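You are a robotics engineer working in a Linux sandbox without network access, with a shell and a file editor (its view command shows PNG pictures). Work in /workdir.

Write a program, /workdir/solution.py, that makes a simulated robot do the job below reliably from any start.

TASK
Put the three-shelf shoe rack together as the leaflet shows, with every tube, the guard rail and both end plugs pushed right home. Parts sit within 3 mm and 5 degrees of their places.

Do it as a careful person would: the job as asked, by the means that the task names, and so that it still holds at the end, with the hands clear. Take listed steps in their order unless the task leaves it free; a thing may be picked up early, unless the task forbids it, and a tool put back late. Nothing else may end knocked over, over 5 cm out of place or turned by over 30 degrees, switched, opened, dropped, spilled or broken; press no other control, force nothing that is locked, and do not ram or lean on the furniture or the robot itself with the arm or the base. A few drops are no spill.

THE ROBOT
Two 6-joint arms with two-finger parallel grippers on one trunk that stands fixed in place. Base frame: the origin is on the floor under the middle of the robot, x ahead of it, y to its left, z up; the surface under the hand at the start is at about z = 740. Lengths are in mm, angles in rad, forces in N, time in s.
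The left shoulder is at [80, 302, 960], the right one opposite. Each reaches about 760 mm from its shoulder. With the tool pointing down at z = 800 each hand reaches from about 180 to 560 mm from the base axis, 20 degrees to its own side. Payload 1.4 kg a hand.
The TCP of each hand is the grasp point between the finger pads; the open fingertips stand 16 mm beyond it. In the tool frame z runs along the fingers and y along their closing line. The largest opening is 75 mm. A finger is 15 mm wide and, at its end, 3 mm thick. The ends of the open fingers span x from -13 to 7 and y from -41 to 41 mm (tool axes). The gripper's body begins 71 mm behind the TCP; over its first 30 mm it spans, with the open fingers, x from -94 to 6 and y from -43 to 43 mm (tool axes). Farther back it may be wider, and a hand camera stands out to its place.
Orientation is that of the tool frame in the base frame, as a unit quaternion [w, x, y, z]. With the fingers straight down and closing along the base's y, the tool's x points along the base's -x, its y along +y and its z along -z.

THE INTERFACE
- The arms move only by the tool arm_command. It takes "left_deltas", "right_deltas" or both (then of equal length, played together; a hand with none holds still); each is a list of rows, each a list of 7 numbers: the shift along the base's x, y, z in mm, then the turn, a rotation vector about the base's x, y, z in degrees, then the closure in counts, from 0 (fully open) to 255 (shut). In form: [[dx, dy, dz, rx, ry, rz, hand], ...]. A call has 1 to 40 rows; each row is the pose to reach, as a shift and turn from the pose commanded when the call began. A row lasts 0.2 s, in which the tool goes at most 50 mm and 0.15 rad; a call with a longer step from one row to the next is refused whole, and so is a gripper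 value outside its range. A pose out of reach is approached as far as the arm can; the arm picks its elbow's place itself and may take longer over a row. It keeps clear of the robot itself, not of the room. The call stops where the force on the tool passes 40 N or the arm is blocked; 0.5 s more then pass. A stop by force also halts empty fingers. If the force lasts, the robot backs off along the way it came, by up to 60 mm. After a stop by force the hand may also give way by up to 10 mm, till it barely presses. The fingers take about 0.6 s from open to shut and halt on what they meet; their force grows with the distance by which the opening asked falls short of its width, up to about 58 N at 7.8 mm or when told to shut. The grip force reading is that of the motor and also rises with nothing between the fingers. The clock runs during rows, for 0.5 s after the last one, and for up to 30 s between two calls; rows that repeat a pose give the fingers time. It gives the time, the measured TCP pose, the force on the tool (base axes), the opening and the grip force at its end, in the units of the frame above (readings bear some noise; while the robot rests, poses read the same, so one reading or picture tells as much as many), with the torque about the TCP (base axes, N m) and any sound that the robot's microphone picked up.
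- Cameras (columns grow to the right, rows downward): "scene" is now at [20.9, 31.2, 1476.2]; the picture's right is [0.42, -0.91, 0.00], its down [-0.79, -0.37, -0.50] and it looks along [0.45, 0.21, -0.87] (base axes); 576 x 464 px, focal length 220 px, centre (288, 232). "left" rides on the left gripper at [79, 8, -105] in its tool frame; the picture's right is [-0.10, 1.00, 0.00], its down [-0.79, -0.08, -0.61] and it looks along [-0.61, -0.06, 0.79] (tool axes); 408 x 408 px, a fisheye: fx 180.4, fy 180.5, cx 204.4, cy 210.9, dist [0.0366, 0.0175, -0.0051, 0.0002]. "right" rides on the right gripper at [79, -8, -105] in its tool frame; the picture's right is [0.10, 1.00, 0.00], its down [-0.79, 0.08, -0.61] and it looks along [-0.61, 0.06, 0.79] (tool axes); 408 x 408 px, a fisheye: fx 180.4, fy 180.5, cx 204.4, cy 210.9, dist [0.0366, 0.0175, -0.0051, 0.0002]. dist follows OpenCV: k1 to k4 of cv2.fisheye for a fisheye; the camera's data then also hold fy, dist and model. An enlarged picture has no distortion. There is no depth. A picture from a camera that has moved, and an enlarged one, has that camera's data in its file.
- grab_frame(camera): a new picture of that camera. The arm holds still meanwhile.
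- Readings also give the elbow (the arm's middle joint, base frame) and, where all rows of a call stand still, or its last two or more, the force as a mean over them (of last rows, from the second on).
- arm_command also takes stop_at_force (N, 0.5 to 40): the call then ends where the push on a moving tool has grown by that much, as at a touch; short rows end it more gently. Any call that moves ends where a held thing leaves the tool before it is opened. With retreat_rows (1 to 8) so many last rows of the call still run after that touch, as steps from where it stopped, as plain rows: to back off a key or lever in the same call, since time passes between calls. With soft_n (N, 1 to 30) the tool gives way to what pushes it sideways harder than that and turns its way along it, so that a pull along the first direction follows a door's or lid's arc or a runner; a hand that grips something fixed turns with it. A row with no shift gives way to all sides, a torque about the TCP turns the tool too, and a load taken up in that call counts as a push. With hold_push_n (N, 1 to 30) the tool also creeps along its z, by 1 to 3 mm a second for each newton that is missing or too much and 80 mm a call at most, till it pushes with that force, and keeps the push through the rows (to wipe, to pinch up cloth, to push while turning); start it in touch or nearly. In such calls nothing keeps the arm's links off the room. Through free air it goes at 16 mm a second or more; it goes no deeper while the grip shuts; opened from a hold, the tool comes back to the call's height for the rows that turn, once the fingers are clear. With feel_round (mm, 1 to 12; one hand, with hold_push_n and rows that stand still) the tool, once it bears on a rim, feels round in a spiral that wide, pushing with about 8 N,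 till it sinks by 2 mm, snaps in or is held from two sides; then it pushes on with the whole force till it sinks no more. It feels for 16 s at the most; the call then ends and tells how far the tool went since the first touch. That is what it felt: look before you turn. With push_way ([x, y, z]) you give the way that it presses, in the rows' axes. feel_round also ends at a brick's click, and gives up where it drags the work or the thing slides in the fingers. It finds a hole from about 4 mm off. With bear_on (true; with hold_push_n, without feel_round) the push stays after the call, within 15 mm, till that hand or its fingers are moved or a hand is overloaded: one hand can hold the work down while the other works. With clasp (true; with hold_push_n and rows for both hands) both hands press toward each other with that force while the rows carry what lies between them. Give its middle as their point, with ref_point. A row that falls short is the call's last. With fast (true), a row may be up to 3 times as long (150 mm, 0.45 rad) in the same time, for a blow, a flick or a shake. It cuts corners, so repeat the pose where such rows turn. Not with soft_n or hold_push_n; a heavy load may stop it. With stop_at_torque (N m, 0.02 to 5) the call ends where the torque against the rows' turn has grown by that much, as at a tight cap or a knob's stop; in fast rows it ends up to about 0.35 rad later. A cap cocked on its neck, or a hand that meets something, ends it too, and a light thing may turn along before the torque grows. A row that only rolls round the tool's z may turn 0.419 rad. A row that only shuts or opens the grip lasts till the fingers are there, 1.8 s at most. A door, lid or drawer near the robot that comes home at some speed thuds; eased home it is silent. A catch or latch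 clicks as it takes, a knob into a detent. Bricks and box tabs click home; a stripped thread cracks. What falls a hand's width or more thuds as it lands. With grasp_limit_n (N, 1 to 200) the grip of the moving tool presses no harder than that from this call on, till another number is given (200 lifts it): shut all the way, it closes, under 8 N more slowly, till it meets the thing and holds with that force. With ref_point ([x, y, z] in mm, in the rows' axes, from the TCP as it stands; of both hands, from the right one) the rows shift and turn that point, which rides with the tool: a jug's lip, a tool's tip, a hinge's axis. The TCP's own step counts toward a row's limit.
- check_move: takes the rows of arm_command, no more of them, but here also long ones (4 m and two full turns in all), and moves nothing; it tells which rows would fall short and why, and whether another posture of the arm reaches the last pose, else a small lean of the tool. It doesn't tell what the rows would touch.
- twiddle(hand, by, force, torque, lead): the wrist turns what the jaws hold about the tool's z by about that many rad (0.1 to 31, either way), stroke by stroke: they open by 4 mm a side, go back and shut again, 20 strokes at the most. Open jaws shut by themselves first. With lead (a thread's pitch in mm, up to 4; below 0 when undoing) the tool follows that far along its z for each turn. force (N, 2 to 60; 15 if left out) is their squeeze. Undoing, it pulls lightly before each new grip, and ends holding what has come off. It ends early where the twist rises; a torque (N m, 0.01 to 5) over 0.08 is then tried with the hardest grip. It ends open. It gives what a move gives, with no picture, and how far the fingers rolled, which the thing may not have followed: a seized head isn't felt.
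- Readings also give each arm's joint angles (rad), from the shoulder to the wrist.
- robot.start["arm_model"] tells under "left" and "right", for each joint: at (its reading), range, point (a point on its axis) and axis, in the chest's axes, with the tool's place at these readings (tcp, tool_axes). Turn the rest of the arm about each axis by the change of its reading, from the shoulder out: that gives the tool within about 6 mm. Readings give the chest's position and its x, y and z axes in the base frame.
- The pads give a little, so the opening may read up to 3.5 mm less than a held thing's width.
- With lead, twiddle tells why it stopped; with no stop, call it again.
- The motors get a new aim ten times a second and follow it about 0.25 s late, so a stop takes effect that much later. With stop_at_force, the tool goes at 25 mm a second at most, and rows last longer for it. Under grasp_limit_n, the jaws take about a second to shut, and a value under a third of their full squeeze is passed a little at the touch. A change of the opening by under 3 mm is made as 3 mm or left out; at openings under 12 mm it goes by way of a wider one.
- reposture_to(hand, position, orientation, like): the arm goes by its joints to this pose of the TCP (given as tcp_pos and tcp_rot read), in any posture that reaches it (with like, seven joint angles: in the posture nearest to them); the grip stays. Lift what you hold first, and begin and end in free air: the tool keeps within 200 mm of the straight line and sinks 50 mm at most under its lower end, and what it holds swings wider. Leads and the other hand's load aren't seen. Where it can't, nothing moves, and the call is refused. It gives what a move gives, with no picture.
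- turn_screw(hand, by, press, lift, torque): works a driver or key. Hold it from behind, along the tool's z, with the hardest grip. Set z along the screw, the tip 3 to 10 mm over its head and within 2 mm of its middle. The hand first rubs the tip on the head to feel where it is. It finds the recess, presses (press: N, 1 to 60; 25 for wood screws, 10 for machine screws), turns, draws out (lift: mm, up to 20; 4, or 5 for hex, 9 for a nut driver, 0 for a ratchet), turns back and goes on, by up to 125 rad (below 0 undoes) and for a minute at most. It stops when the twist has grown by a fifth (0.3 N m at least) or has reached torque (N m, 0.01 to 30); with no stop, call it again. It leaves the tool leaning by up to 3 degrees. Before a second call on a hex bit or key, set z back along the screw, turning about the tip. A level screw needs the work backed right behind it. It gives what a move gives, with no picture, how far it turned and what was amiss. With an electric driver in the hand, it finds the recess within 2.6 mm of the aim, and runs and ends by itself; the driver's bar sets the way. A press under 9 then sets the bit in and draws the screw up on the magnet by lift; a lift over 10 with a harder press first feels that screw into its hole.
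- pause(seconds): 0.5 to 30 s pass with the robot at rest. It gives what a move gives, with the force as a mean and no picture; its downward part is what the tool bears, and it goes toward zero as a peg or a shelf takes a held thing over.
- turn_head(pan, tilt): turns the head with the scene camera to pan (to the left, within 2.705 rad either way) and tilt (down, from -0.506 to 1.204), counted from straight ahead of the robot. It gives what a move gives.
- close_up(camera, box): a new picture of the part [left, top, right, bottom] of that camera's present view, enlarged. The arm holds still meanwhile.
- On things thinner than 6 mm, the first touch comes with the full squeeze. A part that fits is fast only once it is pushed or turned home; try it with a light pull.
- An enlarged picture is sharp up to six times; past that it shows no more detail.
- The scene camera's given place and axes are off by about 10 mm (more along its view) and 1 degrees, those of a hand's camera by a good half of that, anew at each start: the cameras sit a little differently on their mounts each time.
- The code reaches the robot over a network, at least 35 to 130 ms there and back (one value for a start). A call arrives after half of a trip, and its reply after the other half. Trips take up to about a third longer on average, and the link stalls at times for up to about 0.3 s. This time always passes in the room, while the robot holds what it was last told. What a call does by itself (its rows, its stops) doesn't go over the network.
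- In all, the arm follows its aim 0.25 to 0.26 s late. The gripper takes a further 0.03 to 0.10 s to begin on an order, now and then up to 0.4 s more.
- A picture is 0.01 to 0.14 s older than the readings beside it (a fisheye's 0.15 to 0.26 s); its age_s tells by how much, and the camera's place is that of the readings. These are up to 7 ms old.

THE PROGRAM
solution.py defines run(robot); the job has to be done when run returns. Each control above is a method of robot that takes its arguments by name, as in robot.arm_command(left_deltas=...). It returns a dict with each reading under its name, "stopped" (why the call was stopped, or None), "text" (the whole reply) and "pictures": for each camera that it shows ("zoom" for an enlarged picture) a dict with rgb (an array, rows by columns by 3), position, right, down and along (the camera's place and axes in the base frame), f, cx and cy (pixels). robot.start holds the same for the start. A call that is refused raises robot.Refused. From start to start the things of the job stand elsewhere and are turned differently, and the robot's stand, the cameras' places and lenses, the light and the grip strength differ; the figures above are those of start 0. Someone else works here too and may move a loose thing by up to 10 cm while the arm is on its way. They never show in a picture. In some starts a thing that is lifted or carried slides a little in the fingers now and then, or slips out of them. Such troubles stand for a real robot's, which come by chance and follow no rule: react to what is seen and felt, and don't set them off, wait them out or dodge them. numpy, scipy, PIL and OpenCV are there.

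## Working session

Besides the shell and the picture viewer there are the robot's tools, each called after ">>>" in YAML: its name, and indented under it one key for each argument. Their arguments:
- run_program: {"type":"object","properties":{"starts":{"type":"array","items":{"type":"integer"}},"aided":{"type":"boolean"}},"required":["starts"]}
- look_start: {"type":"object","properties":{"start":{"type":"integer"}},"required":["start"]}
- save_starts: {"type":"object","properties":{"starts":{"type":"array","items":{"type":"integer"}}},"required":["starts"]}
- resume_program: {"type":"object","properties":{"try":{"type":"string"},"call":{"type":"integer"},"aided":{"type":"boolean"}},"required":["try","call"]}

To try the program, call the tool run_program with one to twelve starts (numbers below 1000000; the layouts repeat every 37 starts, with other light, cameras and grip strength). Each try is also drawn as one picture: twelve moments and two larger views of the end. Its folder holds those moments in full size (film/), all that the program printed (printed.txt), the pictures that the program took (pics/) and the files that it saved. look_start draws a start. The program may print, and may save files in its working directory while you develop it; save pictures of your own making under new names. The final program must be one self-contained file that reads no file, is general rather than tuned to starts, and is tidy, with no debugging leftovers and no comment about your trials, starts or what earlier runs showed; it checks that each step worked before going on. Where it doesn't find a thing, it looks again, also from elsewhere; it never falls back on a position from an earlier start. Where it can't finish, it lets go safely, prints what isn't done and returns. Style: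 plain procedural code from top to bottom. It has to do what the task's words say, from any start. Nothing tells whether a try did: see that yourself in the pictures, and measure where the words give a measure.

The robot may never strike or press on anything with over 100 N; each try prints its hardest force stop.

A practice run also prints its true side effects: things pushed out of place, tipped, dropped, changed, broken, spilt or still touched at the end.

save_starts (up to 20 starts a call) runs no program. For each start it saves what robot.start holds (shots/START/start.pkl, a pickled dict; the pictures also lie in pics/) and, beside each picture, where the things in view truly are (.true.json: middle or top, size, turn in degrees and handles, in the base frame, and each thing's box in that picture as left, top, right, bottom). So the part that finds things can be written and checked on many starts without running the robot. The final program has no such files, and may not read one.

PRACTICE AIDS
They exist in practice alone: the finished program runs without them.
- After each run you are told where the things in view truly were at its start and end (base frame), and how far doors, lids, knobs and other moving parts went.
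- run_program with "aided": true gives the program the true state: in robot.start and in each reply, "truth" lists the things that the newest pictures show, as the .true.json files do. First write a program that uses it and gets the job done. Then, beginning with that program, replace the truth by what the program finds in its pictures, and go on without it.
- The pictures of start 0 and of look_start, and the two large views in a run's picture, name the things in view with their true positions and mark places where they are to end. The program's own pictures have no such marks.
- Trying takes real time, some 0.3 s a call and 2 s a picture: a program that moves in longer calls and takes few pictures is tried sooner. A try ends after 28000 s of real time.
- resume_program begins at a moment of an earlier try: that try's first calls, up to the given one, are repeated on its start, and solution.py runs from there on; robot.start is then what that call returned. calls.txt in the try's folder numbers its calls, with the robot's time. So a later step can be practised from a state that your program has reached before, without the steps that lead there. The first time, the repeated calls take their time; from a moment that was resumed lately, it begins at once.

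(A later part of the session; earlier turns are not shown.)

```bash
cd /workdir; for s in 53 49 39 37 40 41 43 44 46 47 48; do echo "== $s"; grep -m1 -B5 " guard " runs/043_start$s/trace.txt | grep "rail down\|rail half\|guard" | cut -c1-330; done
```

```text
== 53
[489 854s] rail half [  0.02   0.19 -13.02  -0.47  -0.14 -12.47]
[491 859s] rail down [  2.56   1.13 -19.95   0.74   0.81 -18.94]
[498 870s] guard scene sides 2.8 s5|scene sides 2.2 s1|scene sides 2.5 s4|scene sides 1.7 s19 turn [ 0.03  0.03 -0.  ] moved [-0.02  0.28 -1.08] sd [0.2 1.  0.4] moved [-0.01  0.28 -1.27] sd [0.2 0.6 0.4]
== 49
[501 832s] rail half [-0.09 -1.38 -8.78  1.58 -1.59 -9.2 ]
[503 837s] rail down [  2.07   0.74 -19.7    2.63   0.53 -19.21]
[510 849s] guard scene sides 2.9 s3|scene sides 2.3 s6|scene sides 2.4 s5|scene sides 1.8 s26 NO turn [0.02 0.01 0.  ] moved [-0.01  0.13 -0.78] sd [0.6 1.2 0.4] moved [-0.02  0.13 -0.86] sd [0.6 1.1 0.4]
== 39
[471 806s] rail half [  0.97   0.8  -11.93   0.    -0.28 -11.59]
[473 812s] rail down [  1.61   0.72 -19.99   0.59  -0.36 -19.35]
[480 823s] guard scene sides 2.6 s5|scene sides 2.0 s2|scene sides 2.3 s4|scene sides 1.8 s20 NO turn [0.15 0.05 0.01] moved [-0.19  0.23 -0.93] sd [0.6 1.2 0.4] moved [-0.25  0.23 -1.32] sd [0.6 1.1 0.4]
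== 37
[486 810s] rail half [ 1.4   0.48 -7.19  0.17 -0.92 -8.18]
[488 816s] rail down [  2.37   0.93 -19.67   0.98  -0.46 -17.95]
[495 827s] guard scene sides 2.7 s2|scene sides 2.0 s4|scene sides 2.5 s3|scene sides 2.0 s6 turn [ 0.55 -0.01  0.04] moved [-0.76 -0.18 -1.11] sd [0.2 1.  0.4] moved [-1.09 -0.17 -1.06] sd [0.2 0.7 0.4]
== 40
[466 796s] rail half [ 0.66  0.11 -9.96 -0.18 -0.2  -9.44]
[468 802s] rail down [  1.98   0.45 -18.61   1.08   0.14 -18.66]
[475 813s] guard scene sides 2.6 s2|scene sides 1.8 s5|scene sides 2.5 s5|scene sides 1.0 s21 NO turn [0.09 0.01 0.  ] moved [-0.1   0.14 -1.14] sd [0.6 1.2 0.4] moved [-0.12  0.14 -1.18] sd [0.6 1.1 0.4]
== 41
[462 809s] rail half [ 2.23  2.03 -8.94  0.1   1.72 -9.09]
[464 815s] rail down [  2.61   0.63 -18.31   0.46   0.32 -17.71]
[471 826s] guard scene sides 2.6 s6|scene sides 1.9 s5|scene sides 2.5 s2|scene sides 1.2 s39 NO turn [0.17 0.07 0.01] moved [-0.22  0.17 -0.76] sd [0.6 1.2 0.4] moved [-0.27  0.17 -1.25] sd [0.6 1.1 0.4]
== 43
[464 791s] rail half [  0.3    0.54 -10.37   0.73  -0.06  -9.16]
[466 797s] rail down [  3.12   0.86 -19.03   1.4    0.25 -18.25]
[473 808s] guard scene sides 2.8 s2|scene sides 2.1 s2|scene sides 2.5 s2|scene sides 1.9 s1 turn [ 0.33 -0.    0.03] moved [-0.45  0.04 -0.8 ] sd [0.2 1.  0.4] moved [-0.64  0.04 -0.77] sd [0.2 0.6 0.3]
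== 44
[495 820s] rail half [-0.14 -0.28 -7.05 -0.04 -0.64 -7.06]
[497 826s] rail down [  1.87  -0.19 -18.69   1.96  -0.54 -18.06]
[504 837s] guard scene sides 2.7 s4|scene sides 2.1 s3|scene sides 2.6 s2|scene sides 1.5 s21 NO turn [0.02 0.05 0.  ] moved [-0.01  0.01 -0.88] sd [0.5 1.2 0.4] moved [-0.01  0.01 -1.23] sd [0.5 1.1 0.4]
== 46
[926 1484s] rail half [  0.65   0.29 -12.82  -0.47   0.06 -12.62]
[928 1490s] rail down [  1.47  -0.05 -19.71   1.36  -0.27 -18.67]
[935 1501s] guard scene sides 2.8 s2|scene sides 2.1 s4|scene sides 2.5 s2|scene sides 1.7 s19 turn [ 0.2  -0.    0.01] moved [-0.27  0.06 -0.91] sd [0.2 1.1 0.4] moved [-0.37  0.06 -0.88] sd [0.2 0.7 0.3]
== 47
[484 798s] rail half [ 2.02  0.53 -6.88  0.95 -0.57 -7.22]
[486 803s] rail down [  2.71   1.7  -19.79   0.24   0.57 -18.43]
[493 814s] guard scene sides 2.8 s2|scene sides 2.0 s6|scene sides 2.5 s4|scene sides 2.0 s1 turn [0.25 0.   0.02] moved [-0.32 -0.31 -0.93] sd [0.2 1.  0.4] moved [-0.45 -0.32 -0.93] sd [0.2 0.7 0.3]
== 48
[466 790s] rail half [  0.41   2.17 -11.46  -0.97   1.75 -11.64]
[468 796s] rail down [  0.31   0.67 -19.68   0.4    0.25 -19.46]
[475 807s] guard scene sides 2.6 s2|scene sides 2.0 s3|scene sides 2.2 s9|scene sides 2.0 s2 turn [0.18 0.02 0.01] moved [-0.23  0.05 -0.9 ] sd [0.2 1.  0.5] moved [-0.34  0.05 -1.03] sd [0.2 0.7 0.4]
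```

```bash
cd /workdir; cat tmp/v2.py; cat o2.py | head -70; grep -n "guard" runs/043_start41/trace.txt | head -3 | cut -c1-80; python3 tmp/v2.py 043_start41 420 2 470 471
```

```text
# v2.py run size cols n... : pictures with the prior (red) and result (green) of the nearest 'told'
exec(open('/workdir/o2.py').read())
run=sys.argv[1]; size=int(sys.argv[2]); cols=int(sys.argv[3]); ns=[int(a) for a in sys.argv[4:]]
L={e['n']:e for e in load_log(run)}; ims=[]
for p in pics(run):
    if p['n'] in ns:
        s=size/max(p['rgb'].shape[:2]); im=cv2.resize(p['rgb'],None,fx=s,fy=s,interpolation=cv2.INTER_AREA if s<1 else cv2.INTER_LINEAR)
        q=dict(p); q.update(f=p['f']*s,cx=p['cx']*s,cy=p['cy']*s,rgb=im)
        if 'fy' in q: q['fy']=p['fy']*s
        told=[t for n in range(p['n'],p['n']+2) if n in L for t in L[n].get('told',[])][:1]
        for tag,B,T in told:
            for X,col in ((T,(255,0,0)),(B,(0,255,0))):
                if tag in('panel','wall','standing'):
                    for sl in (NEAR_SLEEVE,FAR_SLEEVE): outline(q,X@shift(*sl),0,-122,8,im,col)
                elif 'plug' in tag or tag=='cap': outline(q,X,0,-13,8,im,col); outline(q,X,-13,-25,5,im,col)
                elif tag=='there': outline(q,X,0,-60,5,im,col)
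                elif 'rail' in tag or tag=='guard':
                    for e in (-1,1): outline(q,X@shift(e*HALF_LENGTH),-25,-RAIL_HEIGHT,5,im,col)
                else: outline(q,X,0,-165,5,im,col)
        cv2.putText(im,str(p['n']),(3,14),0,0.5,(0,255,0),1); ims.append(im)
tile(ims,cols)
# offline access to the program's functions
import sys,os,pickle
src=''.join(open(f'/workdir/src/{p}.py').read() for p in ['core','move','see','shelves','parts','steps'] if os.path.exists(f'/workdir/src/{p}.py'))
exec(src.replace('def run(robot)','def job(robot)')); exec(open('/workdir/src/dev.py').read())
from PIL import Image
def load_state(p):
    S.update(pickle.load(open('/workdir/runs/'+p,'rb'))[0])
    for h in ('left','right'): S[h]['lengths']=arm_lengths(S[h])
def tile(ims,cols,out='/workdir/tmp/a.png'):
    h=max(i.shape[0] for i in ims);w=max(i.shape[1] for i in ims)
    M=np.zeros((h*((len(ims)+cols-1)//cols),w*cols,3),np.uint8)
    for k,i in enumerate(ims):
        if i.ndim==2: i=np.dstack([i]*3)
        M[k//cols*h:k//cols*h+i.shape[0],k%cols*w:k%cols*w+i.shape[1]]=np.clip(i,0,255)
    Image.fromarray(M).save(out)
import json,glob
def pics(run):
    """pictures of a run, in order, with call number n, C (camera-from-table), tool poses"""
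    log=pickle.load(open(f'/workdir/runs/{run}/log.pkl','rb'))
    es=[e for e in log if 'pic' in e]
    fs=sorted(glob.glob(f'/workdir/runs/{run}/pics/*.png'),key=lambda f:int(os.path.basename(f).split('_')[0]))
    fs=[f for f in fs if not os.path.basename(f).startswith('000')]
    fs=fs[len(fs)-len(es):]
    out=[]
    for e,f in zip(es,fs):
        p=dict(e['pic']);p['rgb']=np.array(Image.open(f).convert('RGB'));p['n']=e['n'];p['C']=p['from']=e.get('C');p['tool']=e.get('tool');p['file']=f;p['truth']=e.get('truth');out.append(p)
    return out
def load_log(run): return pickle.load(open(f'/workdir/runs/{run}/log.pkl','rb'))
def mark(p,P,im=None,col=(0,255,0),r=2,C=None):
    im=p['rgb'].copy() if im is None else im
    for u in pixels(p,put(p['C'] if C is None else C,np.reshape(P,(-1,3)))):
        if np.abs(u).max()<5000: cv2.circle(im,tuple(int(round(v*16-8)) for v in u),int(r*16),col,1,cv2.LINE_AA,4)
    return im
def outline(p,T,z0,z1,r,im,col=(0,255,0),C=None):
    C=p['C'] if C is None else C
    X=C@T;e=inv(X)[:3,3];side=unit(np.cross([0,0,1],e))
    for s in (-1,1): mark(p,put(T,np.linspace([0,0,z0],[0,0,z1],14)+s*r*side),im,col,0.5,C)
    a=np.linspace(0,6.28,16)
    for z in (z0,z1): mark(p,put(T,np.c_[r*np.cos(a),r*np.sin(a),a*0+z]),im,col,0.5,C)
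    return im
def show(run,a,b,h='left'):
    load_state(run+'/end.pkl')
    for e in load_log(run):
        if a<=e['n']<=b and 'r' in e and h+'_deltas' in e['rows']:
            c=e['cmd0'][h]; s=np.array(e['rows'][h+'_deltas']); C=rigid(turn(np.radians(s[3:6]))@c[:3,:3], c[:3,3]+s[:3])
            q=np.array(e['r'][h+'_joint angles'])[JOINTS]
            print(e['n'],true_chain(h,q)[0][:3,3].round(1),'lag',(e['r'][h+'_tcp_pos']-C[:3,3]).round(1),'F',e['r'][h+'_contact_force'],'dq',((posture(h,C)[0]-q)*1000).round(),'miss',e.get('miss',np.zeros(3))[:3].round(1),'gap',e['r'][h+'_finger_gap'],'q',q)
231:[471 826s] guard scene sides 2.6 s6|scene sides 1.9 s5|scene sides 2.5 s2|sc
289:[527 906s] guard scene sides 2.5 s2|scene sides 1.5 s31 NO|scene sides 2.5 s
```

View /workdir/tmp/a.png

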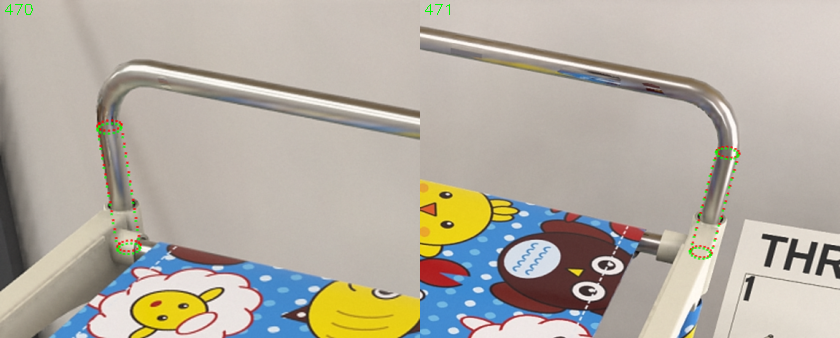

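```bash
cd /workdir; for s in 53 44 46; do echo "== $s"; grep "panel seated\|rims\|MISHAP\|wall\|panel down 25" runs/043_start$s/trace.txt | cut -c1-260; done
```

```text
== 53
[190 293s] panel down 25 [  0.95  -0.18 -27.07] [  0.41   0.1  -27.17]
[191 296s] panel seated [ 2.05 -0.17  0.63  2.05 -0.35  0.04]
[196 306s]   rims [1. 1.]
[196 306s] wall scene end 3.7 s0|scene sides 2.0 s2 turn [ 0.01 -0.05  0.04] moved [ 0.14 -0.38  0.86] sd [0.7 0.5 1.5] moved [ 0.14 -0.22  1.07] sd [0.7 0.5 1.3]
[214 337s] panel down 25 [  0.5   -0.37 -24.44] [  0.45   0.4  -23.99]
[215 340s] panel seated [ 1.3  -0.34  2.07  1.29 -1.    4.26]
[220 348s]   rims [1.   0.12]
[220 348s] wall scene end 4.0 s0|scene sides 1.6 s9 turn [ 0.1  -0.04 -3.53] moved [ 0.43 -0.08  0.24] sd [0.7 0.7 1. ] moved [ -0.03 -14.12   0.39] sd [0.7 1.5 1.3]
[220 348s] MISHAP panel is not down [np.True_, np.False_]
[244 383s] panel down 25 [ -0.58   0.55 -24.17] [  0.42   0.73 -23.38]
[245 386s] panel seated [ 1.57  0.08  0.55  1.57 -0.28  1.23]
[250 393s]   rims [1. 1.]
[250 393s] wall scene end 3.6 s0|scene sides 1.6 s3 turn [ 0.07 -0.05 -0.27] moved [ 0.16 -0.03  0.62] sd [0.7 0.7 1. ] moved [ 0.15 -1.12  0.83] sd [0.7 1.4 1.3]
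[383 621s] panel down 25 [ -1.17  -0.83 -23.43] [  0.37  -2.05 -22.04]
[384 624s] panel seated [ 1.13 -1.21  0.29  1.13 -1.22  1.65]
[389 634s]   rims [1. 1.]
[389 634s] wall scene end 3.5 s0|scene sides 2.3 s8 turn [ 0.01 -0.08  0.12] moved [ 0.22 -0.57  1.76] sd [0.7 0.6 1.2] moved [ 0.22 -0.11  2.08] sd [0.7 0.7 1.1]
[408 669s] panel down 25 [ -0.15   1.17 -20.72] [  0.29   1.8  -17.89]
[409 672s] panel seated [1.35 0.97 0.53 1.34 0.29 2.57]
[414 680s]   rims [1.   0.71]
[414 680s] wall scene end 4.1 s0|scene sides 1.5 s7 turn [ 0.01 -0.   -0.  ] moved [0.01 0.02 0.39] sd [0.7 0.7 0.8] moved [0.01 0.   0.4 ] sd [0.7 2.  1.2]
== 44
[187 283s] panel down 25 [ -0.2   -1.8  -25.59] [ -0.6   -1.84 -26.01]
[188 286s] panel seated [ 1.07 -0.1  -0.73  1.06  0.04  0.92]
[193 295s]   rims [0.92 0.96]
[193 295s] wall scene end 3.3 s0|scene sides 1.9 s0 turn [ 0.   -0.02 -0.02] moved [0.05 0.12 0.74] sd [0.7 0.5 1.3] moved [0.05 0.02 0.81] sd [0.7 0.5 1.2]
[213 328s] panel down 25 [  0.15   1.   -27.6 ] [  0.07   1.1  -27.13]
[214 331s] panel seated [ 2.16 -0.52  0.45  2.15 -1.98  1.84]
[219 338s]   rims [0.96 0.75]
[219 338s] wall scene end 3.7 s0|scene sides 1.4 s2 turn [-0.01  0.02 -0.31] moved [-0.03  0.06  0.54] sd [0.6 0.7 0.9] moved [-0.04 -1.18  0.47] sd [0.6 1.3 1.2]
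[354 564s] panel down 25 [  0.29  -0.97 -25.31] [  1.2   -1.1  -24.97]
[355 567s] panel seated [ 1.22 -0.92  1.84  1.2  -1.04  4.75]
[360 577s]   rims [0.92 1.  ]
[360 577s] wall scene end 2.9 s0|scene sides 2.1 s4 turn [ 0.   -0.06  0.22] moved [ 0.18 -0.55  1.69] sd [0.7 0.5 1.1] moved [0.18 0.31 1.94] sd [0.7 0.6 1. ]
[381 617s] panel down 25 [  0.18  -1.35 -23.13] [  0.06  -1.38 -21.93]
[382 620s] panel seated [-0.38 -1.32  0.96 -0.41 -3.19  3.82]
[387 627s]   rims [1.   0.38]
[387 627s] wall scene end 3.4 s0|scene sides 1.4 s22 NO turn [ 0.02 -0.01 -0.01] moved [0.04 0.05 1.41] sd [0.7 0.7 0.8] moved [0.04 0.01 1.46] sd [ 0.7 10.   1.2]
[387 627s] MISHAP panel is not down [np.True_, np.False_]
[406 655s] panel down 25 [  0.81   1.04 -27.1 ] [  1.02   2.33 -26.97]
[407 658s] panel seated [ 0.96  0.32 -0.07  0.94 -0.12  2.54]
[412 665s]   rims [1.   0.58]
[412 665s] wall scene end 3.5 s0|scene sides 1.4 s7 turn [ 0.   -0.    0.01] moved [0.01 0.01 0.2 ] sd [0.7 0.7 0.8] moved [0.01 0.05 0.21] sd [0.7 1.9 1.2]
[504 837s] MISHAP rail is not down
[531 881s] MISHAP rail is not down
[541 902s] MISHAP the fingers do not get hold of a part
[546 912s] MISHAP the rail is not to be found
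[548 912s] MISHAP the rail is not to be found
[550 912s] MISHAP the rail is not to be found
[552 912s] MISHAP the rail is not to be found
[554 912s] MISHAP the rail is not to be found
== 46
[194 287s] panel down 25 [  0.82  -0.62 -26.63] [  0.78  -0.42 -25.42]
[195 290s] panel seated [ 0.95 -0.26 -0.02  0.94 -0.03  1.8 ]
[200 299s]   rims [0.83 1.  ]
[200 299s] wall scene end 2.7 s0|scene sides 2.0 s3 turn [ 0.01 -0.05  0.25] moved [ 0.13 -0.59  0.48] sd [0.7 0.5 1.5] moved [0.13 0.4  0.67] sd [0.7 0.5 1.3]
[223 335s] panel down 25 [  0.89   2.19 -23.98] [ -1.05   2.17 -22.37]
[224 338s] panel seated [0.29 1.4  1.53 0.28 1.36 3.53]
[229 345s]   rims [0.96 0.62]
[229 345s] wall scene end 3.5 s0|scene sides 1.6 s4 turn [ 0.02 -0.01 -0.43] moved [0.05 0.03 0.78] sd [0.7 0.7 1. ] moved [ 0.04 -1.69  0.83] sd [0.7 1.5 1.3]
[402 618s] panel down 25 [ -2.43  -1.44 -23.1 ] [ -0.8   -2.55 -21.55]
[403 620s] panel seated [ 1.71 -0.36  0.28  1.71  0.64  1.54]
[408 629s]   rims [0.83 0.  ]
[408 629s] wall scene end 3.6 s0|scene sides 1.9 s4 turn [ 0.   -0.02  4.52] moved [0.38 0.36 0.98] sd [0.7 0.5 1.2] moved [-0.22 18.34  1.06] sd [0.7 0.5 1.1]
[408 629s] MISHAP panel is not down [np.True_, np.False_]
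[430 662s] panel down 25 [ -0.27  -0.06 -23.29] [ -0.09  -0.46 -21.02]
[431 665s] panel seated [1.94 0.31 0.09 1.91 1.32 3.63]
[436 674s]   rims [0.75 0.  ]
[436 674s] wall scene end 3.6 s0|scene sides 1.8 s9 turn [ 0.   -0.03  5.74] moved [ 0.65 -0.02  1.02] sd [0.7 0.5 1.2] moved [-0.41 22.81  1.13] sd [0.7 0.6 1.1]
[436 674s] MISHAP panel is not down [np.True_, np.False_]
[460 709s] panel down 25 [ -3.61  -1.86 -26.2 ] [ -1.16  -2.15 -26.58]
[461 712s] panel seated [-0.03 -2.18  0.71 -0.05 -2.06  3.88]
[466 721s]   rims [0.79 0.  ]
[466 721s] wall scene end 3.4 s0|scene sides 1.9 s4 turn [ 0.   -0.03  4.23] moved [ 0.4  -0.04  1.11] sd [0.7 0.5 1.2] moved [-0.16 16.79  1.24] sd [0.7 0.6 1.1]
[466 721s] MISHAP panel is not down [np.True_, np.False_]
[479 742s] MISHAP a panel does not go over both its tubes
[503 772s] panel down 25 [ 9.02 -4.69 -4.34] [ 8.71 -3.64  9.69]
[511 783s] panel down 25 [ 9.32 -6.33 -4.39] [ 9.   -5.79  9.71]
[521 797s] panel down 25 [  1.37  -1.43 -21.57] [  1.48  -1.56 -18.89]
[522 800s] panel seated [ 3.65 -1.04  3.35  3.58  0.    8.95]
[527 808s]   rims [0.71 0.  ]
[527 808s] wall scene end 3.9 s0|scene sides 1.8 s8 turn [ 0.   -0.03  6.65] moved [ 0.87 -0.22  1.01] sd [0.7 0.5 1.2] moved [-0.58 26.21  1.12] sd [0.7 0.6 1.1]
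[527 808s] MISHAP panel is not down [np.True_, np.False_]
[549 842s] panel down 25 [ -2.13  -2.44 -24.17] [  0.51  -3.45 -23.25]
[550 844s] panel seated [ 2.42 -1.53  0.72  2.4  -0.86  3.81]
[555 854s]   rims [0.79 0.  ]
[555 854s] wall scene end 3.3 s0|scene sides 1.9 s22 NO turn [ 0.   -0.03  0.  ] moved [0.09 0.01 1.24] sd [0.7 0.7 1.2] moved [0.09 0.01 1.37] sd [ 0.7 10.   1.1]
[555 854s] MISHAP panel is not down [np.True_, np.False_]
[575 886s] panel down 25 [ -1.7   -1.56 -26.3 ] [  0.63  -2.71 -26.44]
[576 890s] panel seated [ 1.92 -1.47  1.78  1.91 -2.12  4.26]
[581 898s]   rims [0.79 0.  ]
[581 898s] wall scene end 3.5 s2|scene sides 1.9 s21 NO turn [ 0.01 -0.09  0.  ] moved [0.24 0.03 3.46] sd [0.7 0.7 1.2] moved [0.24 0.03 3.81] sd [ 0.7 10.   1.1]
[581 898s] MISHAP panel is not down [np.True_, np.False_]
[593 920s] MISHAP a panel does not go over both its tubes
[616 948s] panel down 25 [  0.09   0.41 -24.9 ] [  1.08  -0.92 -24.98]
[617 951s] panel seated [ 2.   -0.18  1.94  2.   -0.82  2.88]
[622 960s]   rims [0.62 0.  ]
[622 960s] wall scene end 3.3 s2|scene sides 1.9 s16 turn [ 0.01 -0.11  5.32] moved [ 0.79 -0.09  4.15] sd [0.7 0.5 1.2] moved [-0.26 21.06  4.58] sd [0.7 0.5 1.1]
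[622 960s] MISHAP panel is not down [np.True_, np.False_]
[644 993s] panel down 25 [ -2.51  -0.84 -22.53] [  0.79  -1.55 -21.51]
[645 996s] panel seated [0.52 1.14 2.22 0.5  1.74 4.97]
[650 1004s]   rims [0.88 0.08]
[650 1004s] wall scene end 3.9 s0|scene sides 1.9 s3 turn [ 0.   -0.02  3.61] moved [0.26 0.34 1.03] sd [0.7 0.5 1.2] moved [-0.25 14.72  1.11] sd [0.7 0.5 1.1]
[650 1004s] MISHAP panel is not down [np.True_, np.False_]
[669 1032s] panel down 25 [ -1.95  -1.76 -23.69] [ -0.08  -1.55 -22.07]
[670 1035s] panel seated [ 0.36 -0.37  0.52  0.35 -0.09  3.03]
[675 1045s]   rims [0.88 0.12]
[675 1045s] wall scene end 3.7 s0|scene sides 1.8 s4 turn [ 0.   -0.03  3.51] moved [ 0.29 -0.08  0.85] sd [0.7 0.5 1.2] moved [-0.18 13.91  0.96] sd [0.7 0.5 1.1]
[675 1045s] MISHAP panel is not down [np.True_, np.False_]
[687 1066s] MISHAP a panel does not go over both its tubes
[711 1095s] panel down 25 [  1.12   0.65 -24.45] [  2.32  -1.09 -22.89]
[712 1098s] panel seated [ 3.06 -0.84  1.85  3.04 -1.54  4.46]
[717 1108s]   rims [0.79 0.  ]
[717 1108s] wall scene end 3.6 s0|scene sides 2.0 s504 NO turn [ 0.   -0.03  0.  ] moved [0.07 0.01 1.02] sd [0.7 0.7 1.2] moved [0.07 0.01 1.13] sd [ 0.7 10.   1.1]
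[717 1108s] MISHAP panel is not down [np.True_, np.False_]
[737 1137s] panel down 25 [ -1.56  -2.76 -22.36] [  0.84  -2.7  -21.46]
[738 1140s] panel seated [ 1.83 -0.6   0.33  1.82  0.21  1.74]
[743 1148s]   rims [0.75 0.  ]
[743 1148s] wall scene end 3.9 s0|scene sides 1.9 s16 turn [ 0.   -0.03  4.8 ] moved [ 0.51 -0.32  0.96] sd [0.7 0.5 1.2] moved [-0.36 18.78  1.08] sd [0.7 0.5 1.1]
[743 1148s] MISHAP panel is not down [np.True_, np.False_]
[766 1184s] panel down 25 [  6.37  -3.79 -10.87] [ 9.04 -3.11 -0.22]
[773 1193s] panel down 25 [  4.63  -5.29 -10.01] [ 7.32 -4.04  0.26]
[781 1204s] panel down 25 [ -2.6   -0.19 -22.65] [  0.3    1.22 -20.19]
[782 1207s] panel seated [1.99 0.69 0.74 1.96 2.97 3.26]
[787 1215s]   rims [0.96 0.12]
[787 1215s] wall scene end 3.3 s0|scene sides 1.9 s4 turn [ 0.   -0.02  3.37] moved [ 0.26 -0.06  0.71] sd [0.7 0.5 1.2] moved [-0.18 13.37  0.8 ] sd [0.7 0.6 1.1]
[787 1215s] MISHAP panel is not down [np.True_, np.False_]
[800 1239s] MISHAP a panel does not go over both its tubes
[821 1263s] panel down 25 [ -2.91  -1.07 -22.74] [  0.01  -2.75 -21.44]
[822 1266s] panel seated [-0.01 -0.1   2.22 -0.01 -1.32  4.3 ]
[827 1274s]   rims [0.88 0.96]
[827 1274s] wall scene end 3.3 s0|scene sides 2.2 s5 turn [ 0.01 -0.08  0.15] moved [ 0.21 -0.58  1.81] sd [0.7 0.6 1.2] moved [0.21 0.02 2.11] sd [0.7 0.6 1.1]
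[848 1311s] panel down 25 [ -0.57  -0.11 -23.05] [ -0.66   0.81 -22.59]
[849 1314s] panel seated [ 0.83 -0.33  1.    0.83 -1.12  2.14]
[854 1321s]   rims [1.   0.62]
[854 1321s] wall scene end 3.6 s0|scene sides 1.6 s7 turn [ 0.01 -0.   -0.01] moved [0.01 0.01 0.31] sd [0.7 0.7 0.8] moved [ 0.01 -0.03  0.32] sd [0.7 1.9 1.2]
```

```bash
cd /workdir; awk -F'[][ ]' '$2>=378 && $2<=436' runs/043_start46/trace.txt | cut -c1-400; grep -n "post " runs/043_start46/trace.txt | sed -n 5,14p | cut -c1-200
```

```text
[378 579s] post scene mouth 1.00 s1|scene sides 1.6 s1 turn [ 0.01 -0.    0.  ] moved [ 1.65 -0.87  0.  ] sd [0.4 0.2 0. ]
[379 579s] post scene mouth 1.00 s0|scene sides 2.1 s1 turn [-0.03 -0.   -0.  ] moved [-0.41 -0.56 -0.  ] sd [0.5 0.2 0. ]
[379 579s] CHECK upper_tubes at call 379 real 719
[380 579s] post scene mouth 1.00 s0|scene sides 1.6 s2 turn [-0.13 -0.02 -0.  ] moved [ 1.19 -0.71  0.  ] sd [0.4 0.2 0. ]
[381 579s] post scene mouth 1.00 s0|scene sides 2.1 s1 turn [-0.03 -0.   -0.  ] moved [-0.47 -0.56 -0.  ] sd [0.5 0.2 0. ]
[381 579s] plan panel 1 30.00 -15.00 [-117.24    0.84  -11.12] 0.77
[382 579s] standing scene mouth 0.87 s0|scene mouth 0.71 s0|scene sides 2.0 s1 turn [-0.12  0.    0.01] moved [-0.35 -0.43 -0.04] sd [0.4 0.3 0.5]
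[385 586s] there left sides 2.1 s4|left end 3.9 s0 turn [ 0.46 -0.62 -0.  ] moved [-0.48  0.79 -0.62] sd [1.3 0.5 0.3]
[395 606s] panel sight 1.00 [1.99 1.27 0.  ]|left sides 1.7 s3|left end 4.0 s0|scene sides 2.5 s3|scene end 3.7 s4 turn [ 0.07  0.16 -0.05] moved [ 1.15 -1.55  0.08] sd [1.  0.2 0.8] moved [ 1.15 -1.74 -0.57] sd [1.  4.1 3. ]
[395 606s]    TRUE held panel [-2.3   6.79  0.66] tilt 0 believed 0.25
[400 613s] panel above [-0.63 -0.01 -0.83] [ 1.32  1.04 12.61]
[401 615s] panel down 6 [-1.15  0.31 -5.39] [0.38 0.79 1.91]
[402 618s] panel down 25 [ -2.43  -1.44 -23.1 ] [ -0.8   -2.55 -21.55]
[403 620s] panel seated [ 1.71 -0.36  0.28  1.71  0.64  1.54]
[407 629s] see_shelf 88 [569.97 297.12 945.    -0.     0.   -90.36]
[408 629s]   rims [0.83 0.  ]
[408 629s] wall scene end 3.6 s0|scene sides 1.9 s4 turn [ 0.   -0.02  4.52] moved [0.38 0.36 0.98] sd [0.7 0.5 1.2] moved [-0.22 18.34  1.06] sd [0.7 0.5 1.1]
[408 629s] MISHAP panel is not down [np.True_, np.False_]
[409 629s] post scene mouth 1.00 s0|scene sides 1.2 s10 turn [0.1  0.01 0.  ] moved [-0.01 -0.22  0.  ] sd [0.4 0.2 0. ]
[410 629s] post scene mouth 1.00 s0|scene sides 2.1 s3 turn [0.11 0.01 0.  ] moved [-0.15 -0.86 -0.  ] sd [0.5 0.2 0. ]
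[413 637s] there left sides 2.0 s3|left end 3.5 s2 turn [-0.72 -0.32  0.  ] moved [ 0.95  2.05 -1.84] sd [1.3 0.5 0.4]
[423 650s] panel sight 1.00 [ 1.78 -0.37  0.  ]|left sides 1.7 s2|left end 4.3 s0|scene sides 2.5 s2|scene end 3.7 s0 turn [-0.61 -0.38  0.03] moved [ 0.91 -0.81 -0.03] sd [1.  0.2 0.8] moved [ 0.9  -0.7   1.47] sd [1.  4.1 2.9]
[423 650s]    TRUE held panel [-1.52 11.58  0.01] tilt 0 believed 0.43
[428 657s] panel above [ 1.7  -0.1   0.46] [-1.69  0.08  9.96]
[429 659s] panel down 6 [-0.62 -0.11 -6.9 ] [-0.5  -0.12 -0.9 ]
[430 662s] panel down 25 [ -0.27  -0.06 -23.29] [ -0.09  -0.46 -21.02]
[431 665s] panel seated [1.94 0.31 0.09 1.91 1.32 3.63]
[433 668s]   missed by left [ 0.27  0.52 -4.  ] [ 0.13  0.37 -0.23]
[435 674s] see_shelf 88 [570.27 296.92 945.    -0.     0.   -90.21]
[436 674s]   rims [0.75 0.  ]
[436 674s] wall scene end 3.6 s0|scene sides 1.8 s9 turn [ 0.   -0.03  5.74] moved [ 0.65 -0.02  1.02] sd [0.7 0.5 1.2] moved [-0.41 22.81  1.13] sd [0.7 0.6 1.1]
[436 674s] MISHAP panel is not down [np.True_, np.False_]
79:[174 254s] post scene mouth 0.99 s0|scene sides 2.1 s1 turn [0.07 0.01 0.  ] moved [ 0.43 -0.38  0.  ] sd [0.4 0.2 0. ]
80:[175 254s] post scene mouth 1.00 s0|scene sides 2.0 s2 turn [-0.12 -0.01 -0.  ] moved [0.49 0.36 0.  ] sd [0.4 0.2 0. ]
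94:[201 299s] post scene mouth 1.00 s1|scene sides 1.5 s2 turn [-0.04 -0.05 -0.  ] moved [-0.75 -1.19 -0.  ] sd [0.3 0.3 0. ]
95:[202 299s] post scene mouth 1.00 s0|scene sides 1.2 s9 turn [ 0. -0.  0.] moved [0.95 0.14 0.  ] sd [0.4 0.3 0. ]
175:[376 579s] post scene mouth 1.00 s0|scene sides 1.6 s1 turn [-0.02 -0.02 -0.  ] moved [0.93 0.08 0.  ] sd [0.4 0.4 0. ]
176:[377 579s] post scene mouth 1.00 s0|scene sides 1.7 s1 turn [0.01 0.   0.  ] moved [-1.   -0.44 -0.  ] sd [0.5 0.4 0. ]
177:[378 579s] post scene mouth 1.00 s1|scene sides 1.6 s1 turn [ 0.01 -0.    0.  ] moved [ 1.65 -0.87  0.  ] sd [0.4 0.2 0. ]
178:[379 579s] post scene mouth 1.00 s0|scene sides 2.1 s1 turn [-0.03 -0.   -0.  ] moved [-0.41 -0.56 -0.  ] sd [0.5 0.2 0. ]
180:[380 579s] post scene mouth 1.00 s0|scene sides 1.6 s2 turn [-0.13 -0.02 -0.  ] moved [ 1.19 -0.71  0.  ] sd [0.4 0.2 0. ]
181:[381 579s] post scene mouth 1.00 s0|scene sides 2.1 s1 turn [-0.03 -0.   -0.  ] moved [-0.47 -0.56 -0.  ] sd [0.5 0.2 0. ]
```

```bash
cd /workdir; python3 tmp/v2.py 043_start46 520 2 394 395; for s in 53 49 39 37 38 40 41 43 44 47 48; do echo "== $s"; grep -A1 "s\] panel sight" runs/043_start$s/trace.txt | grep -v "^--" | sed 's/.*panel sight [^|]*|//; s/turn.*moved.*moved/ far/; s/.*TRUE held panel/     true/' | paste - - | cut -c1-220; done
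```

```text
== 53
left sides 1.9 s1|left end 3.6 s0|scene sides 1.7 s1|scene end 3.8 s1  far [ 1.25 -1.23  1.94] sd [1.1 4.1 3.2]	     true [-0.86  1.42  0.09] tilt 1 believed 0.76
left sides 1.8 s7|left end 3.1 s2|scene sides 2.3 s12|scene sides 1.5 s87 NO|scene end 4.2 s0  far [ 6.45 -0.83  3.57] sd [0.5 4.1 1.8]	     true [ 0.3  -3.54 -1.74] tilt 1 believed 1.14
left sides 1.8 s0|left end 3.2 s0|scene sides 2.2 s2|scene sides 1.5 s8|scene end 4.3 s0  far [0.07 1.37 0.71] sd [0.5 0.5 1.5]	     true [-0.37  0.62 -1.44] tilt 0 believed 0.34
left sides 1.4 s2|left end 3.5 s0|scene sides 2.3 s3|scene end 3.6 s0  far [ 0.7  -0.68  1.22] sd [1.  4.1 3.3]	     true [-0.61  1.35 -0.5 ] tilt 1 believed 0.79
left sides 1.7 s2|left end 3.6 s0|scene sides 2.2 s1|scene sides 1.5 s11|scene end 4.1 s0  far [2.38 0.93 0.18] sd [0.4 0.5 2. ]	     true [-1.37 -0.39 -0.62] tilt 1 believed 0.64
== 49
left sides 1.8 s1|left end 3.7 s0|scene sides 1.5 s19|scene end 4.0 s0  far [ 1.27 -0.26  1.53] sd [1.2 4.1 3.4]	     true [-1.01  1.1   0.25] tilt 1 believed 0.85
left sides 1.8 s5|left end 3.6 s0|scene sides 2.0 s18|scene sides 1.5 s2|scene end 4.1 s2  far [2.23 2.77 1.04] sd [0.5 0.4 1.9]	     true [ 0.16  0.   -1.  ] tilt 1 believed 0.57
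left sides 1.6 s29 NO|left end 3.3 s0|scene sides 1.9 s3|scene end 3.3 s2  far [ 0.18 -0.02  2.22] sd [2.4 4.1 4.2]	     true [ 0.61  1.54 -2.53] tilt 1 believed 0.84
left sides 1.7 s3|left end 3.7 s0|scene sides 2.1 s15|scene sides 1.5 s38 NO|scene end 3.7 s1  far [-0.06  0.89  0.17] sd [0.5 4.1 2.3]	     true [-0.01  2.94 -1.51] tilt 1 believed 0.66
== 39
left sides 1.8 s1|left end 3.3 s1|scene sides 1.9 s9|scene end 3.5 s0  far [2.09 1.44 5.39] sd [1.  4.1 2.9]	     true [ 1.18  1.24 -2.24] tilt 1 believed 0.89
left sides 1.7 s3|left end 3.6 s0|scene sides 2.0 s5|scene sides 1.3 s23 NO|scene end 4.1 s0  far [2.13 0.56 0.92] sd [0.5 4.1 1.7]	     true [ 0.26  0.19 -0.28] tilt 1 believed 0.67
left sides 1.4 s23 NO|left end 3.1 s0|scene sides 2.1 s41 NO|scene sides 1.6 s186 NO|scene end 3.4 s0  far [ 1.44 -0.15  2.46] sd [2.5 4.4 4.3]	     true [ 0.14  1.78 -0.89] tilt 0 believed 0.86
left sides 1.8 s14|left end 3.6 s0|scene sides 1.4 s14|scene sides 1.4 s12|scene end 3.5 s2  far [1.97 2.52 2.17] sd [0.5 0.5 1.8]	     true [-0.21 -1.31 -1.19] tilt 1 believed 0.99
== 37
left sides 2.1 s1|left end 3.8 s0|scene sides 1.9 s2|scene end 3.8 s0  far [ 2.8  -1.64  3.29] sd [1.1 4.1 2.9]	     true [-0.04  1.28 -1.22] tilt 0 believed 1.09
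left sides 2.1 s2|left end 4.0 s0|scene sides 2.2 s1|scene sides 1.4 s8|scene end 3.8 s6  far [3.02 1.54 2.91] sd [0.5 0.5 1.6]	     true [ 0.64 -0.49  0.09] tilt 1 believed 0.80
left sides 1.5 s17|left end 3.5 s0|scene sides 2.0 s14|scene end 3.2 s1  far [ 2.56 -1.51  3.65] sd [1.  4.1 3.6]	     true [-0.39  1.88 -0.7 ] tilt 1 believed 1.41
left sides 1.7 s3|left end 4.1 s0|scene sides 1.4 s2|scene sides 1.4 s188 NO|scene end 3.7 s4  far [ 1.46 -1.67 -1.28] sd [0.5 4.1 1.8]	     true [-0.54  1.22  0.16] tilt 1 believed 0.31
== 38
left sides 1.6 s2|left end 3.4 s0|scene sides 1.9 s6|scene end 3.8 s1  far [ 3.58 -1.57  3.1 ] sd [1.1 4.1 3.1]	     true [-0.99  0.6  -0.21] tilt 1 believed 1.31
left sides 1.7 s2|left end 3.2 s0|scene sides 2.1 s1|scene sides 1.3 s34 NO|scene end 3.9 s0  far [2.64 0.11 0.94] sd [0.5 4.1 1.6]	     true [-0.13 -1.1  -0.59] tilt 0 believed 0.53
left sides 1.4 s2|left end 3.2 s0|scene sides 1.9 s17|scene sides 1.5 s42 NO|scene end 3.7 s0  far [0.49 0.64 1.15] sd [1.1 4.1 3.1]	     true [-0.23  0.97 -1.02] tilt 0 believed 0.38
left sides 1.5 s4|left end 3.3 s0|scene sides 1.4 s2|scene sides 1.4 s13|scene end 3.3 s22 NO  far [1.75 1.12 2.22] sd [0.5 0.5 1.7]	     true [ 0.31 -0.69 -0.67] tilt 1 believed 1.03
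== 40
left sides 2.0 s1|left end 3.3 s0|scene sides 1.9 s5|scene end 3.9 s0  far [2.77 0.32 3.38] sd [1.  4.1 3.1]	     true [-0.87 -0.2  -0.69] tilt 1 believed 0.69
left sides 1.7 s2|left end 3.6 s0|scene sides 2.3 s1|scene sides 1.4 s27 NO|scene end 3.8 s0  far [ 1.1  -1.27  1.61] sd [0.5 4.1 1.4]	     true [-0.65  0.44 -2.06] tilt 1 believed 0.92
left sides 1.5 s15|left end 3.1 s0|scene sides 2.1 s21 NO|scene end 3.3 s0  far [ 3.16 -0.57  2.65] sd [2.3 4.2 4.2]	     true [-2.41  2.59 -0.24] tilt 0 believed 1.27
left sides 1.7 s6|left end 3.4 s0|scene sides 1.5 s5|scene sides 1.6 s8|scene end 3.8 s0  far [1.53 3.07 2.43] sd [0.5 0.5 1.8]	     true [ 0.08 -0.62 -1.35] tilt 1 believed 0.95
== 41
left sides 1.9 s1|left end 3.8 s0|scene sides 1.8 s20 NO|scene end 3.7 s0  far [ 1.23 -1.64  1.6 ] sd [1.5 4.1 4. ]	     true [-0.95  0.87 -0.09] tilt 0 believed 0.35
left sides 2.0 s2|left end 3.8 s0|scene sides 2.2 s2|scene sides 1.5 s3|scene end 3.7 s2  far [1.85 1.29 1.8 ] sd [0.5 0.4 1.6]	     true [-0.29 -0.68 -0.88] tilt 1 believed 0.85
left sides 1.5 s40 NO|left end 3.2 s0|scene sides 2.2 s7|scene end 3.7 s0  far [ 2.53 -1.71  1.8 ] sd [2.2 4.1 4.1]	     true [-3.49  1.83  0.48] tilt 1 believed 1.54
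left sides 1.8 s3|left end 4.0 s0|scene sides 1.5 s15|scene sides 1.5 s9|scene end 3.7 s0  far [0.27 3.28 1.69] sd [0.5 0.4 1.9]	     true [-0.62 -1.2  -1.51] tilt 1 believed 0.68
== 43
left sides 2.0 s2|left end 3.5 s0|scene sides 1.8 s14|scene end 3.5 s0  far [0.72 0.44 3.2 ] sd [1.2 4.1 3.1]	     true [ 0.51  1.54 -1.69] tilt 0 believed 0.08
left sides 1.9 s3|left end 3.8 s0|scene sides 2.3 s4|scene sides 1.5 s3|scene end 4.1 s0  far [1.2  1.   0.41] sd [0.5 0.4 1.7]	     true [-0.57 -0.54 -0.43] tilt 1 believed 0.41
left sides 1.7 s2|left end 3.7 s0|scene sides 2.7 s4|scene end 3.9 s0  far [0.9  0.52 3.72] sd [1.1 4.1 3. ]	     true [-0.08  0.95 -0.81] tilt 1 believed 0.76
left sides 1.8 s3|left end 3.8 s0|scene sides 1.5 s2|scene sides 1.5 s4|scene end 3.8 s0  far [0.79 3.26 2.37] sd [0.5 0.4 1.7]	     true [ 0.57 -0.03  0.25] tilt 1 believed 0.86
== 44
left sides 1.7 s5|left end 3.6 s0|scene sides 1.6 s11|scene end 3.5 s0  far [ 2.7  -0.97  3.22] sd [1.4 4.1 3.3]	     true [-0.92 -0.41 -0.72] tilt 2 believed 1.54
left sides 1.7 s13|left end 3.5 s0|scene sides 2.2 s8|scene sides 1.4 s6|scene end 3.9 s2  far [-0.55  0.35  1.67] sd [0.5 0.4 1.9]	     true [ 0.73 -0.06 -0.3 ] tilt 0 believed 0.18
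left sides 1.6 s23 NO|left end 2.8 s0|scene sides 2.3 s25 NO|scene end 2.7 s0  far [1.73 0.43 2.49] sd [2.4 4.8 4.3]	     true [-0.87 -1.69 -0.76] tilt 1 believed 1.18
left sides 1.5 s3|left end 3.7 s0|scene sides 2.3 s5|scene sides 1.5 s40 NO|scene end 3.3 s0  far [-1.19 -0.03  1.21] sd [0.5 4.1 1.8]	     true [ 0.36  1.5  -0.13] tilt 0 believed 0.25
left sides 1.5 s6|left end 3.7 s0|scene sides 2.2 s5|scene sides 1.5 s1|scene end 3.3 s2  far [1.18 2.15 1.46] sd [0.5 0.4 1.9]	     true [ 0.59  0.19 -0.99] tilt 1 believed 0.80
== 47
left sides 1.9 s1|left end 3.5 s0|scene sides 2.0 s1|scene end 4.0 s0  far [ 1.99 -0.89  1.73] sd [1.1 4.1 2.9]	     true [-1.72  2.44  0.27] tilt 1 believed 0.48
left sides 1.9 s0|left end 3.5 s0|scene sides 2.1 s38 NO|scene end 2.2 s31 NO  far [0.23 0.05 0.02] sd [1.6 4.1 4. ]	     true [0.35 1.51 2.06] tilt 0 believed 0.46
left sides 1.8 s3|left end 3.8 s0|scene sides 2.2 s14|scene sides 1.5 s6|scene end 4.0 s3  far [3.33 0.75 1.99] sd [0.5 0.5 1.7]	     true [-0.9  -0.61 -0.63] tilt 1 believed 0.60
left sides 1.6 s3|left end 3.5 s0|scene sides 2.4 s8|scene end 3.6 s3  far [ 3.8  -2.42  1.97] sd [1.2 4.1 3.2]	     true [-4.11  1.32  0.99] tilt 1 believed 1.43
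left sides 1.7 s3|left end 3.7 s0|scene sides 1.4 s4|scene sides 1.5 s8|scene end 3.9 s3  far [1.57 2.39 2.18] sd [0.5 0.4 1.8]	     true [-0.36  0.37 -1.35] tilt 0 believed 0.42
== 48
left sides 2.2 s0|left end 3.5 s0|scene sides 1.8 s18|scene end 3.7 s0  far [-0.23 -0.52 -1.66] sd [1.1 4.1 3.1]	     true [-0.4   3.96 -1.42] tilt 0 believed 0.54
left sides 2.0 s2|left end 3.7 s0|scene sides 2.1 s13|scene sides 1.4 s5|scene end 3.6 s3  far [-0.2   1.68  1.24] sd [0.5 0.4 1.9]	     true [ 0.35  0.6  -0.8 ] tilt 1 believed 0.33
left sides 1.5 s3|left end 3.6 s0|scene sides 2.2 s5|scene end 3.2 s6  far [ 2.17 -0.83  2.04] sd [1.1 4.1 3.2]	     true [-1.25  0.93  1.75] tilt 1 believed 1.53
left sides 2.0 s3|left end 3.8 s0|scene sides 1.4 s17|scene sides 1.3 s21 NO|scene end 3.2 s0  far [0.21 0.45 1.44] sd [0.5 4.1 1.9]	     true [-0.57  1.99  1.69] tilt 1 believed 0.11
```

View /workdir/tmp/a.png

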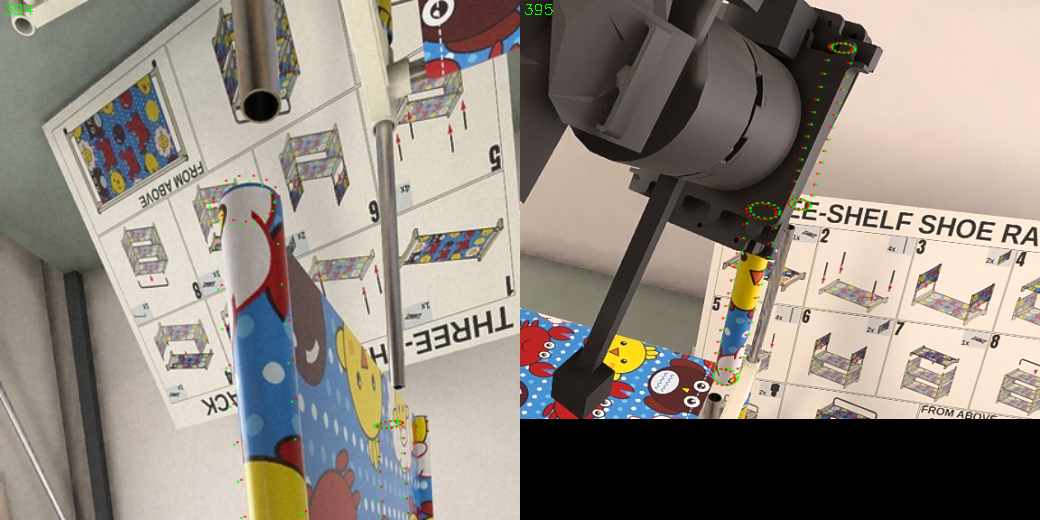

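```bash
cd /workdir; cat > tmp/g1.py <<'EOF'
import re,glob,sys,numpy as np
for f in sorted(glob.glob(f'/workdir/runs/{sys.argv[1]}*/trace.txt')):
    out=[]
    for l in open(f):
        m=re.match(r'\[(\d+) \d+s\] (tube|held plug|held rail|there|standing|plug|rail stands) .*?turn \[(.*?)\] moved \[(.*?)\]',l)
        if m:
            t=np.array(m[3].split(),float); v=np.array(m[4].split(),float)
            if np.linalg.norm(v)>float(sys.argv[2]) or np.abs(t).max()>3: out.append(f'{m[1]} {m[2]} {v.round(0)} {t.round(0)}')
        m=re.match(r'\[(\d+) \d+s\] held shelf \[(.*?)\]',l)
        if m:
            v=np.array(m[2].split(),float)
            if np.linalg.norm(v[:3])>12 or np.abs(v[3:]).max()>3: out.append(f'{m[1]} shelf {v.round(0)}')
    print(f.split('/')[3],'; '.join(out))
EOF
python3 tmp/g1.py 043 7; awk -F'[][ ]' '$2>=396 && $2<=424' runs/043_start38/trace.txt | cut -c1-200 | head -24
```

```text
043_start37 
043_start38 
043_start39 93 tube [ 4. -2. -9.] [-0. -1. -0.]; 237 shelf [  2.  -2. -14.  -1.   1.  -1.]; 494 held rail [ 5.  1. -2.] [-4. -0.  0.]; 529 held rail [1. 1. 0.] [-4.  0. -1.]; 562 held rail [11.  2. -3.] [-3. -0.  1.]; 568 held rail [ 7.  1. -2.] [-2. -0.  1.]
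043_start40 423 rail stands [-8.  0. -0.] [ 2. -0. -1.]
043_start41 431 rail stands [-8.  0. -1.] [ 1.  0. -0.]; 487 held rail [ 7. -2.  2.] [-3.  1.  1.]; 490 held rail [ 5. -3.  4.] [-3.  1.  0.]; 493 held rail [11. -2.  3.] [-5.  1.  1.]; 499 held rail [13. -3.  1.] [-5.  1.  1.]; 507 held rail [ 4. -4.  2.] [-4.  1. -1.]; 510 held rail [ 5. -4.  2.] [-4.  1. -1.]; 513 held rail [ 7. -2.  2.] [-5.  1. -0.]; 516 held rail [11. -2. -1.] [-3.  0.  2.]
043_start43 151 tube [  1.   5. -10.] [-0. -1. -0.]; 439 held rail [-4.  2. -1.] [ 4. -0.  0.]
043_start44 124 there [ 1.  8. -2.] [ 0.  0. -0.]
043_start46 
043_start47 441 rail stands [13.  1.  0.] [ 0. -0. -0.]
043_start48 149 tube [  1.   5. -12.] [0. 0. 0.]
043_start49 
043_start53 199 standing [ 5. -5. -0.] [-1. -0.  2.]; 453 rail stands [ 7. -0. -0.] [2. 0. 0.]
[397 624s]   missed by left [-0.87 -0.34 -4.05] [-0.38  0.45  0.18]
[399 628s] see_shelf 91 [561.23 316.34 945.    -0.    -0.   -90.31]
[400 628s]   rims [1.   0.83]
[400 628s] wall scene end 3.7 s0|scene sides 1.5 s15 turn [ 0.05 -0.03 -0.17] moved [ 0.1  -0.01  0.21] sd [0.7 0.7 0.7] moved [ 0.09 -0.71  0.32] sd [0.7 2.2 1.2]
[400 628s] CHECK upper_panels at call 400 real 811
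[401 628s] see_shelf 121 [491.46 -53.97 778.     0.     0.     0.34]
[401 628s] meeting [-211.4   70.    -7. ] [-211.4  -70.    -7. ] [300.  20. 920.] -100.00 0.87
[404 653s] see_shelf 48 [491.42 -53.97 778.     0.     0.     0.35]
[412 664s] see_shelf 49 [492.9  -51.31 836.45   0.05   0.1    1.04]
[412 664s] held shelf [ 1.08  2.16 -1.88  0.09  0.23  0.66]
[412 664s]   tight route [0, 0, 2] 22 59 990 [27.71 24.01]
[415 675s] see_shelf 54 [ 331.89 -196.39  926.59   -0.54    0.36  -99.82]
[415 675s] held shelf [-3.42  1.76 -0.89 -0.2   0.06  0.15]
[419 687s] taking [ 0.87 -0.42 -0.82]
[423 695s] MISHAP the left arm finds no free way
[423 695s] MISHAP the left arm finds no free way
[423 695s] MISHAP the left arm finds no free way
[423 695s] MISHAP the left arm finds no free way
[423 695s] MISHAP the left arm finds no free way
[423 695s] MISHAP the left arm finds no free way
```

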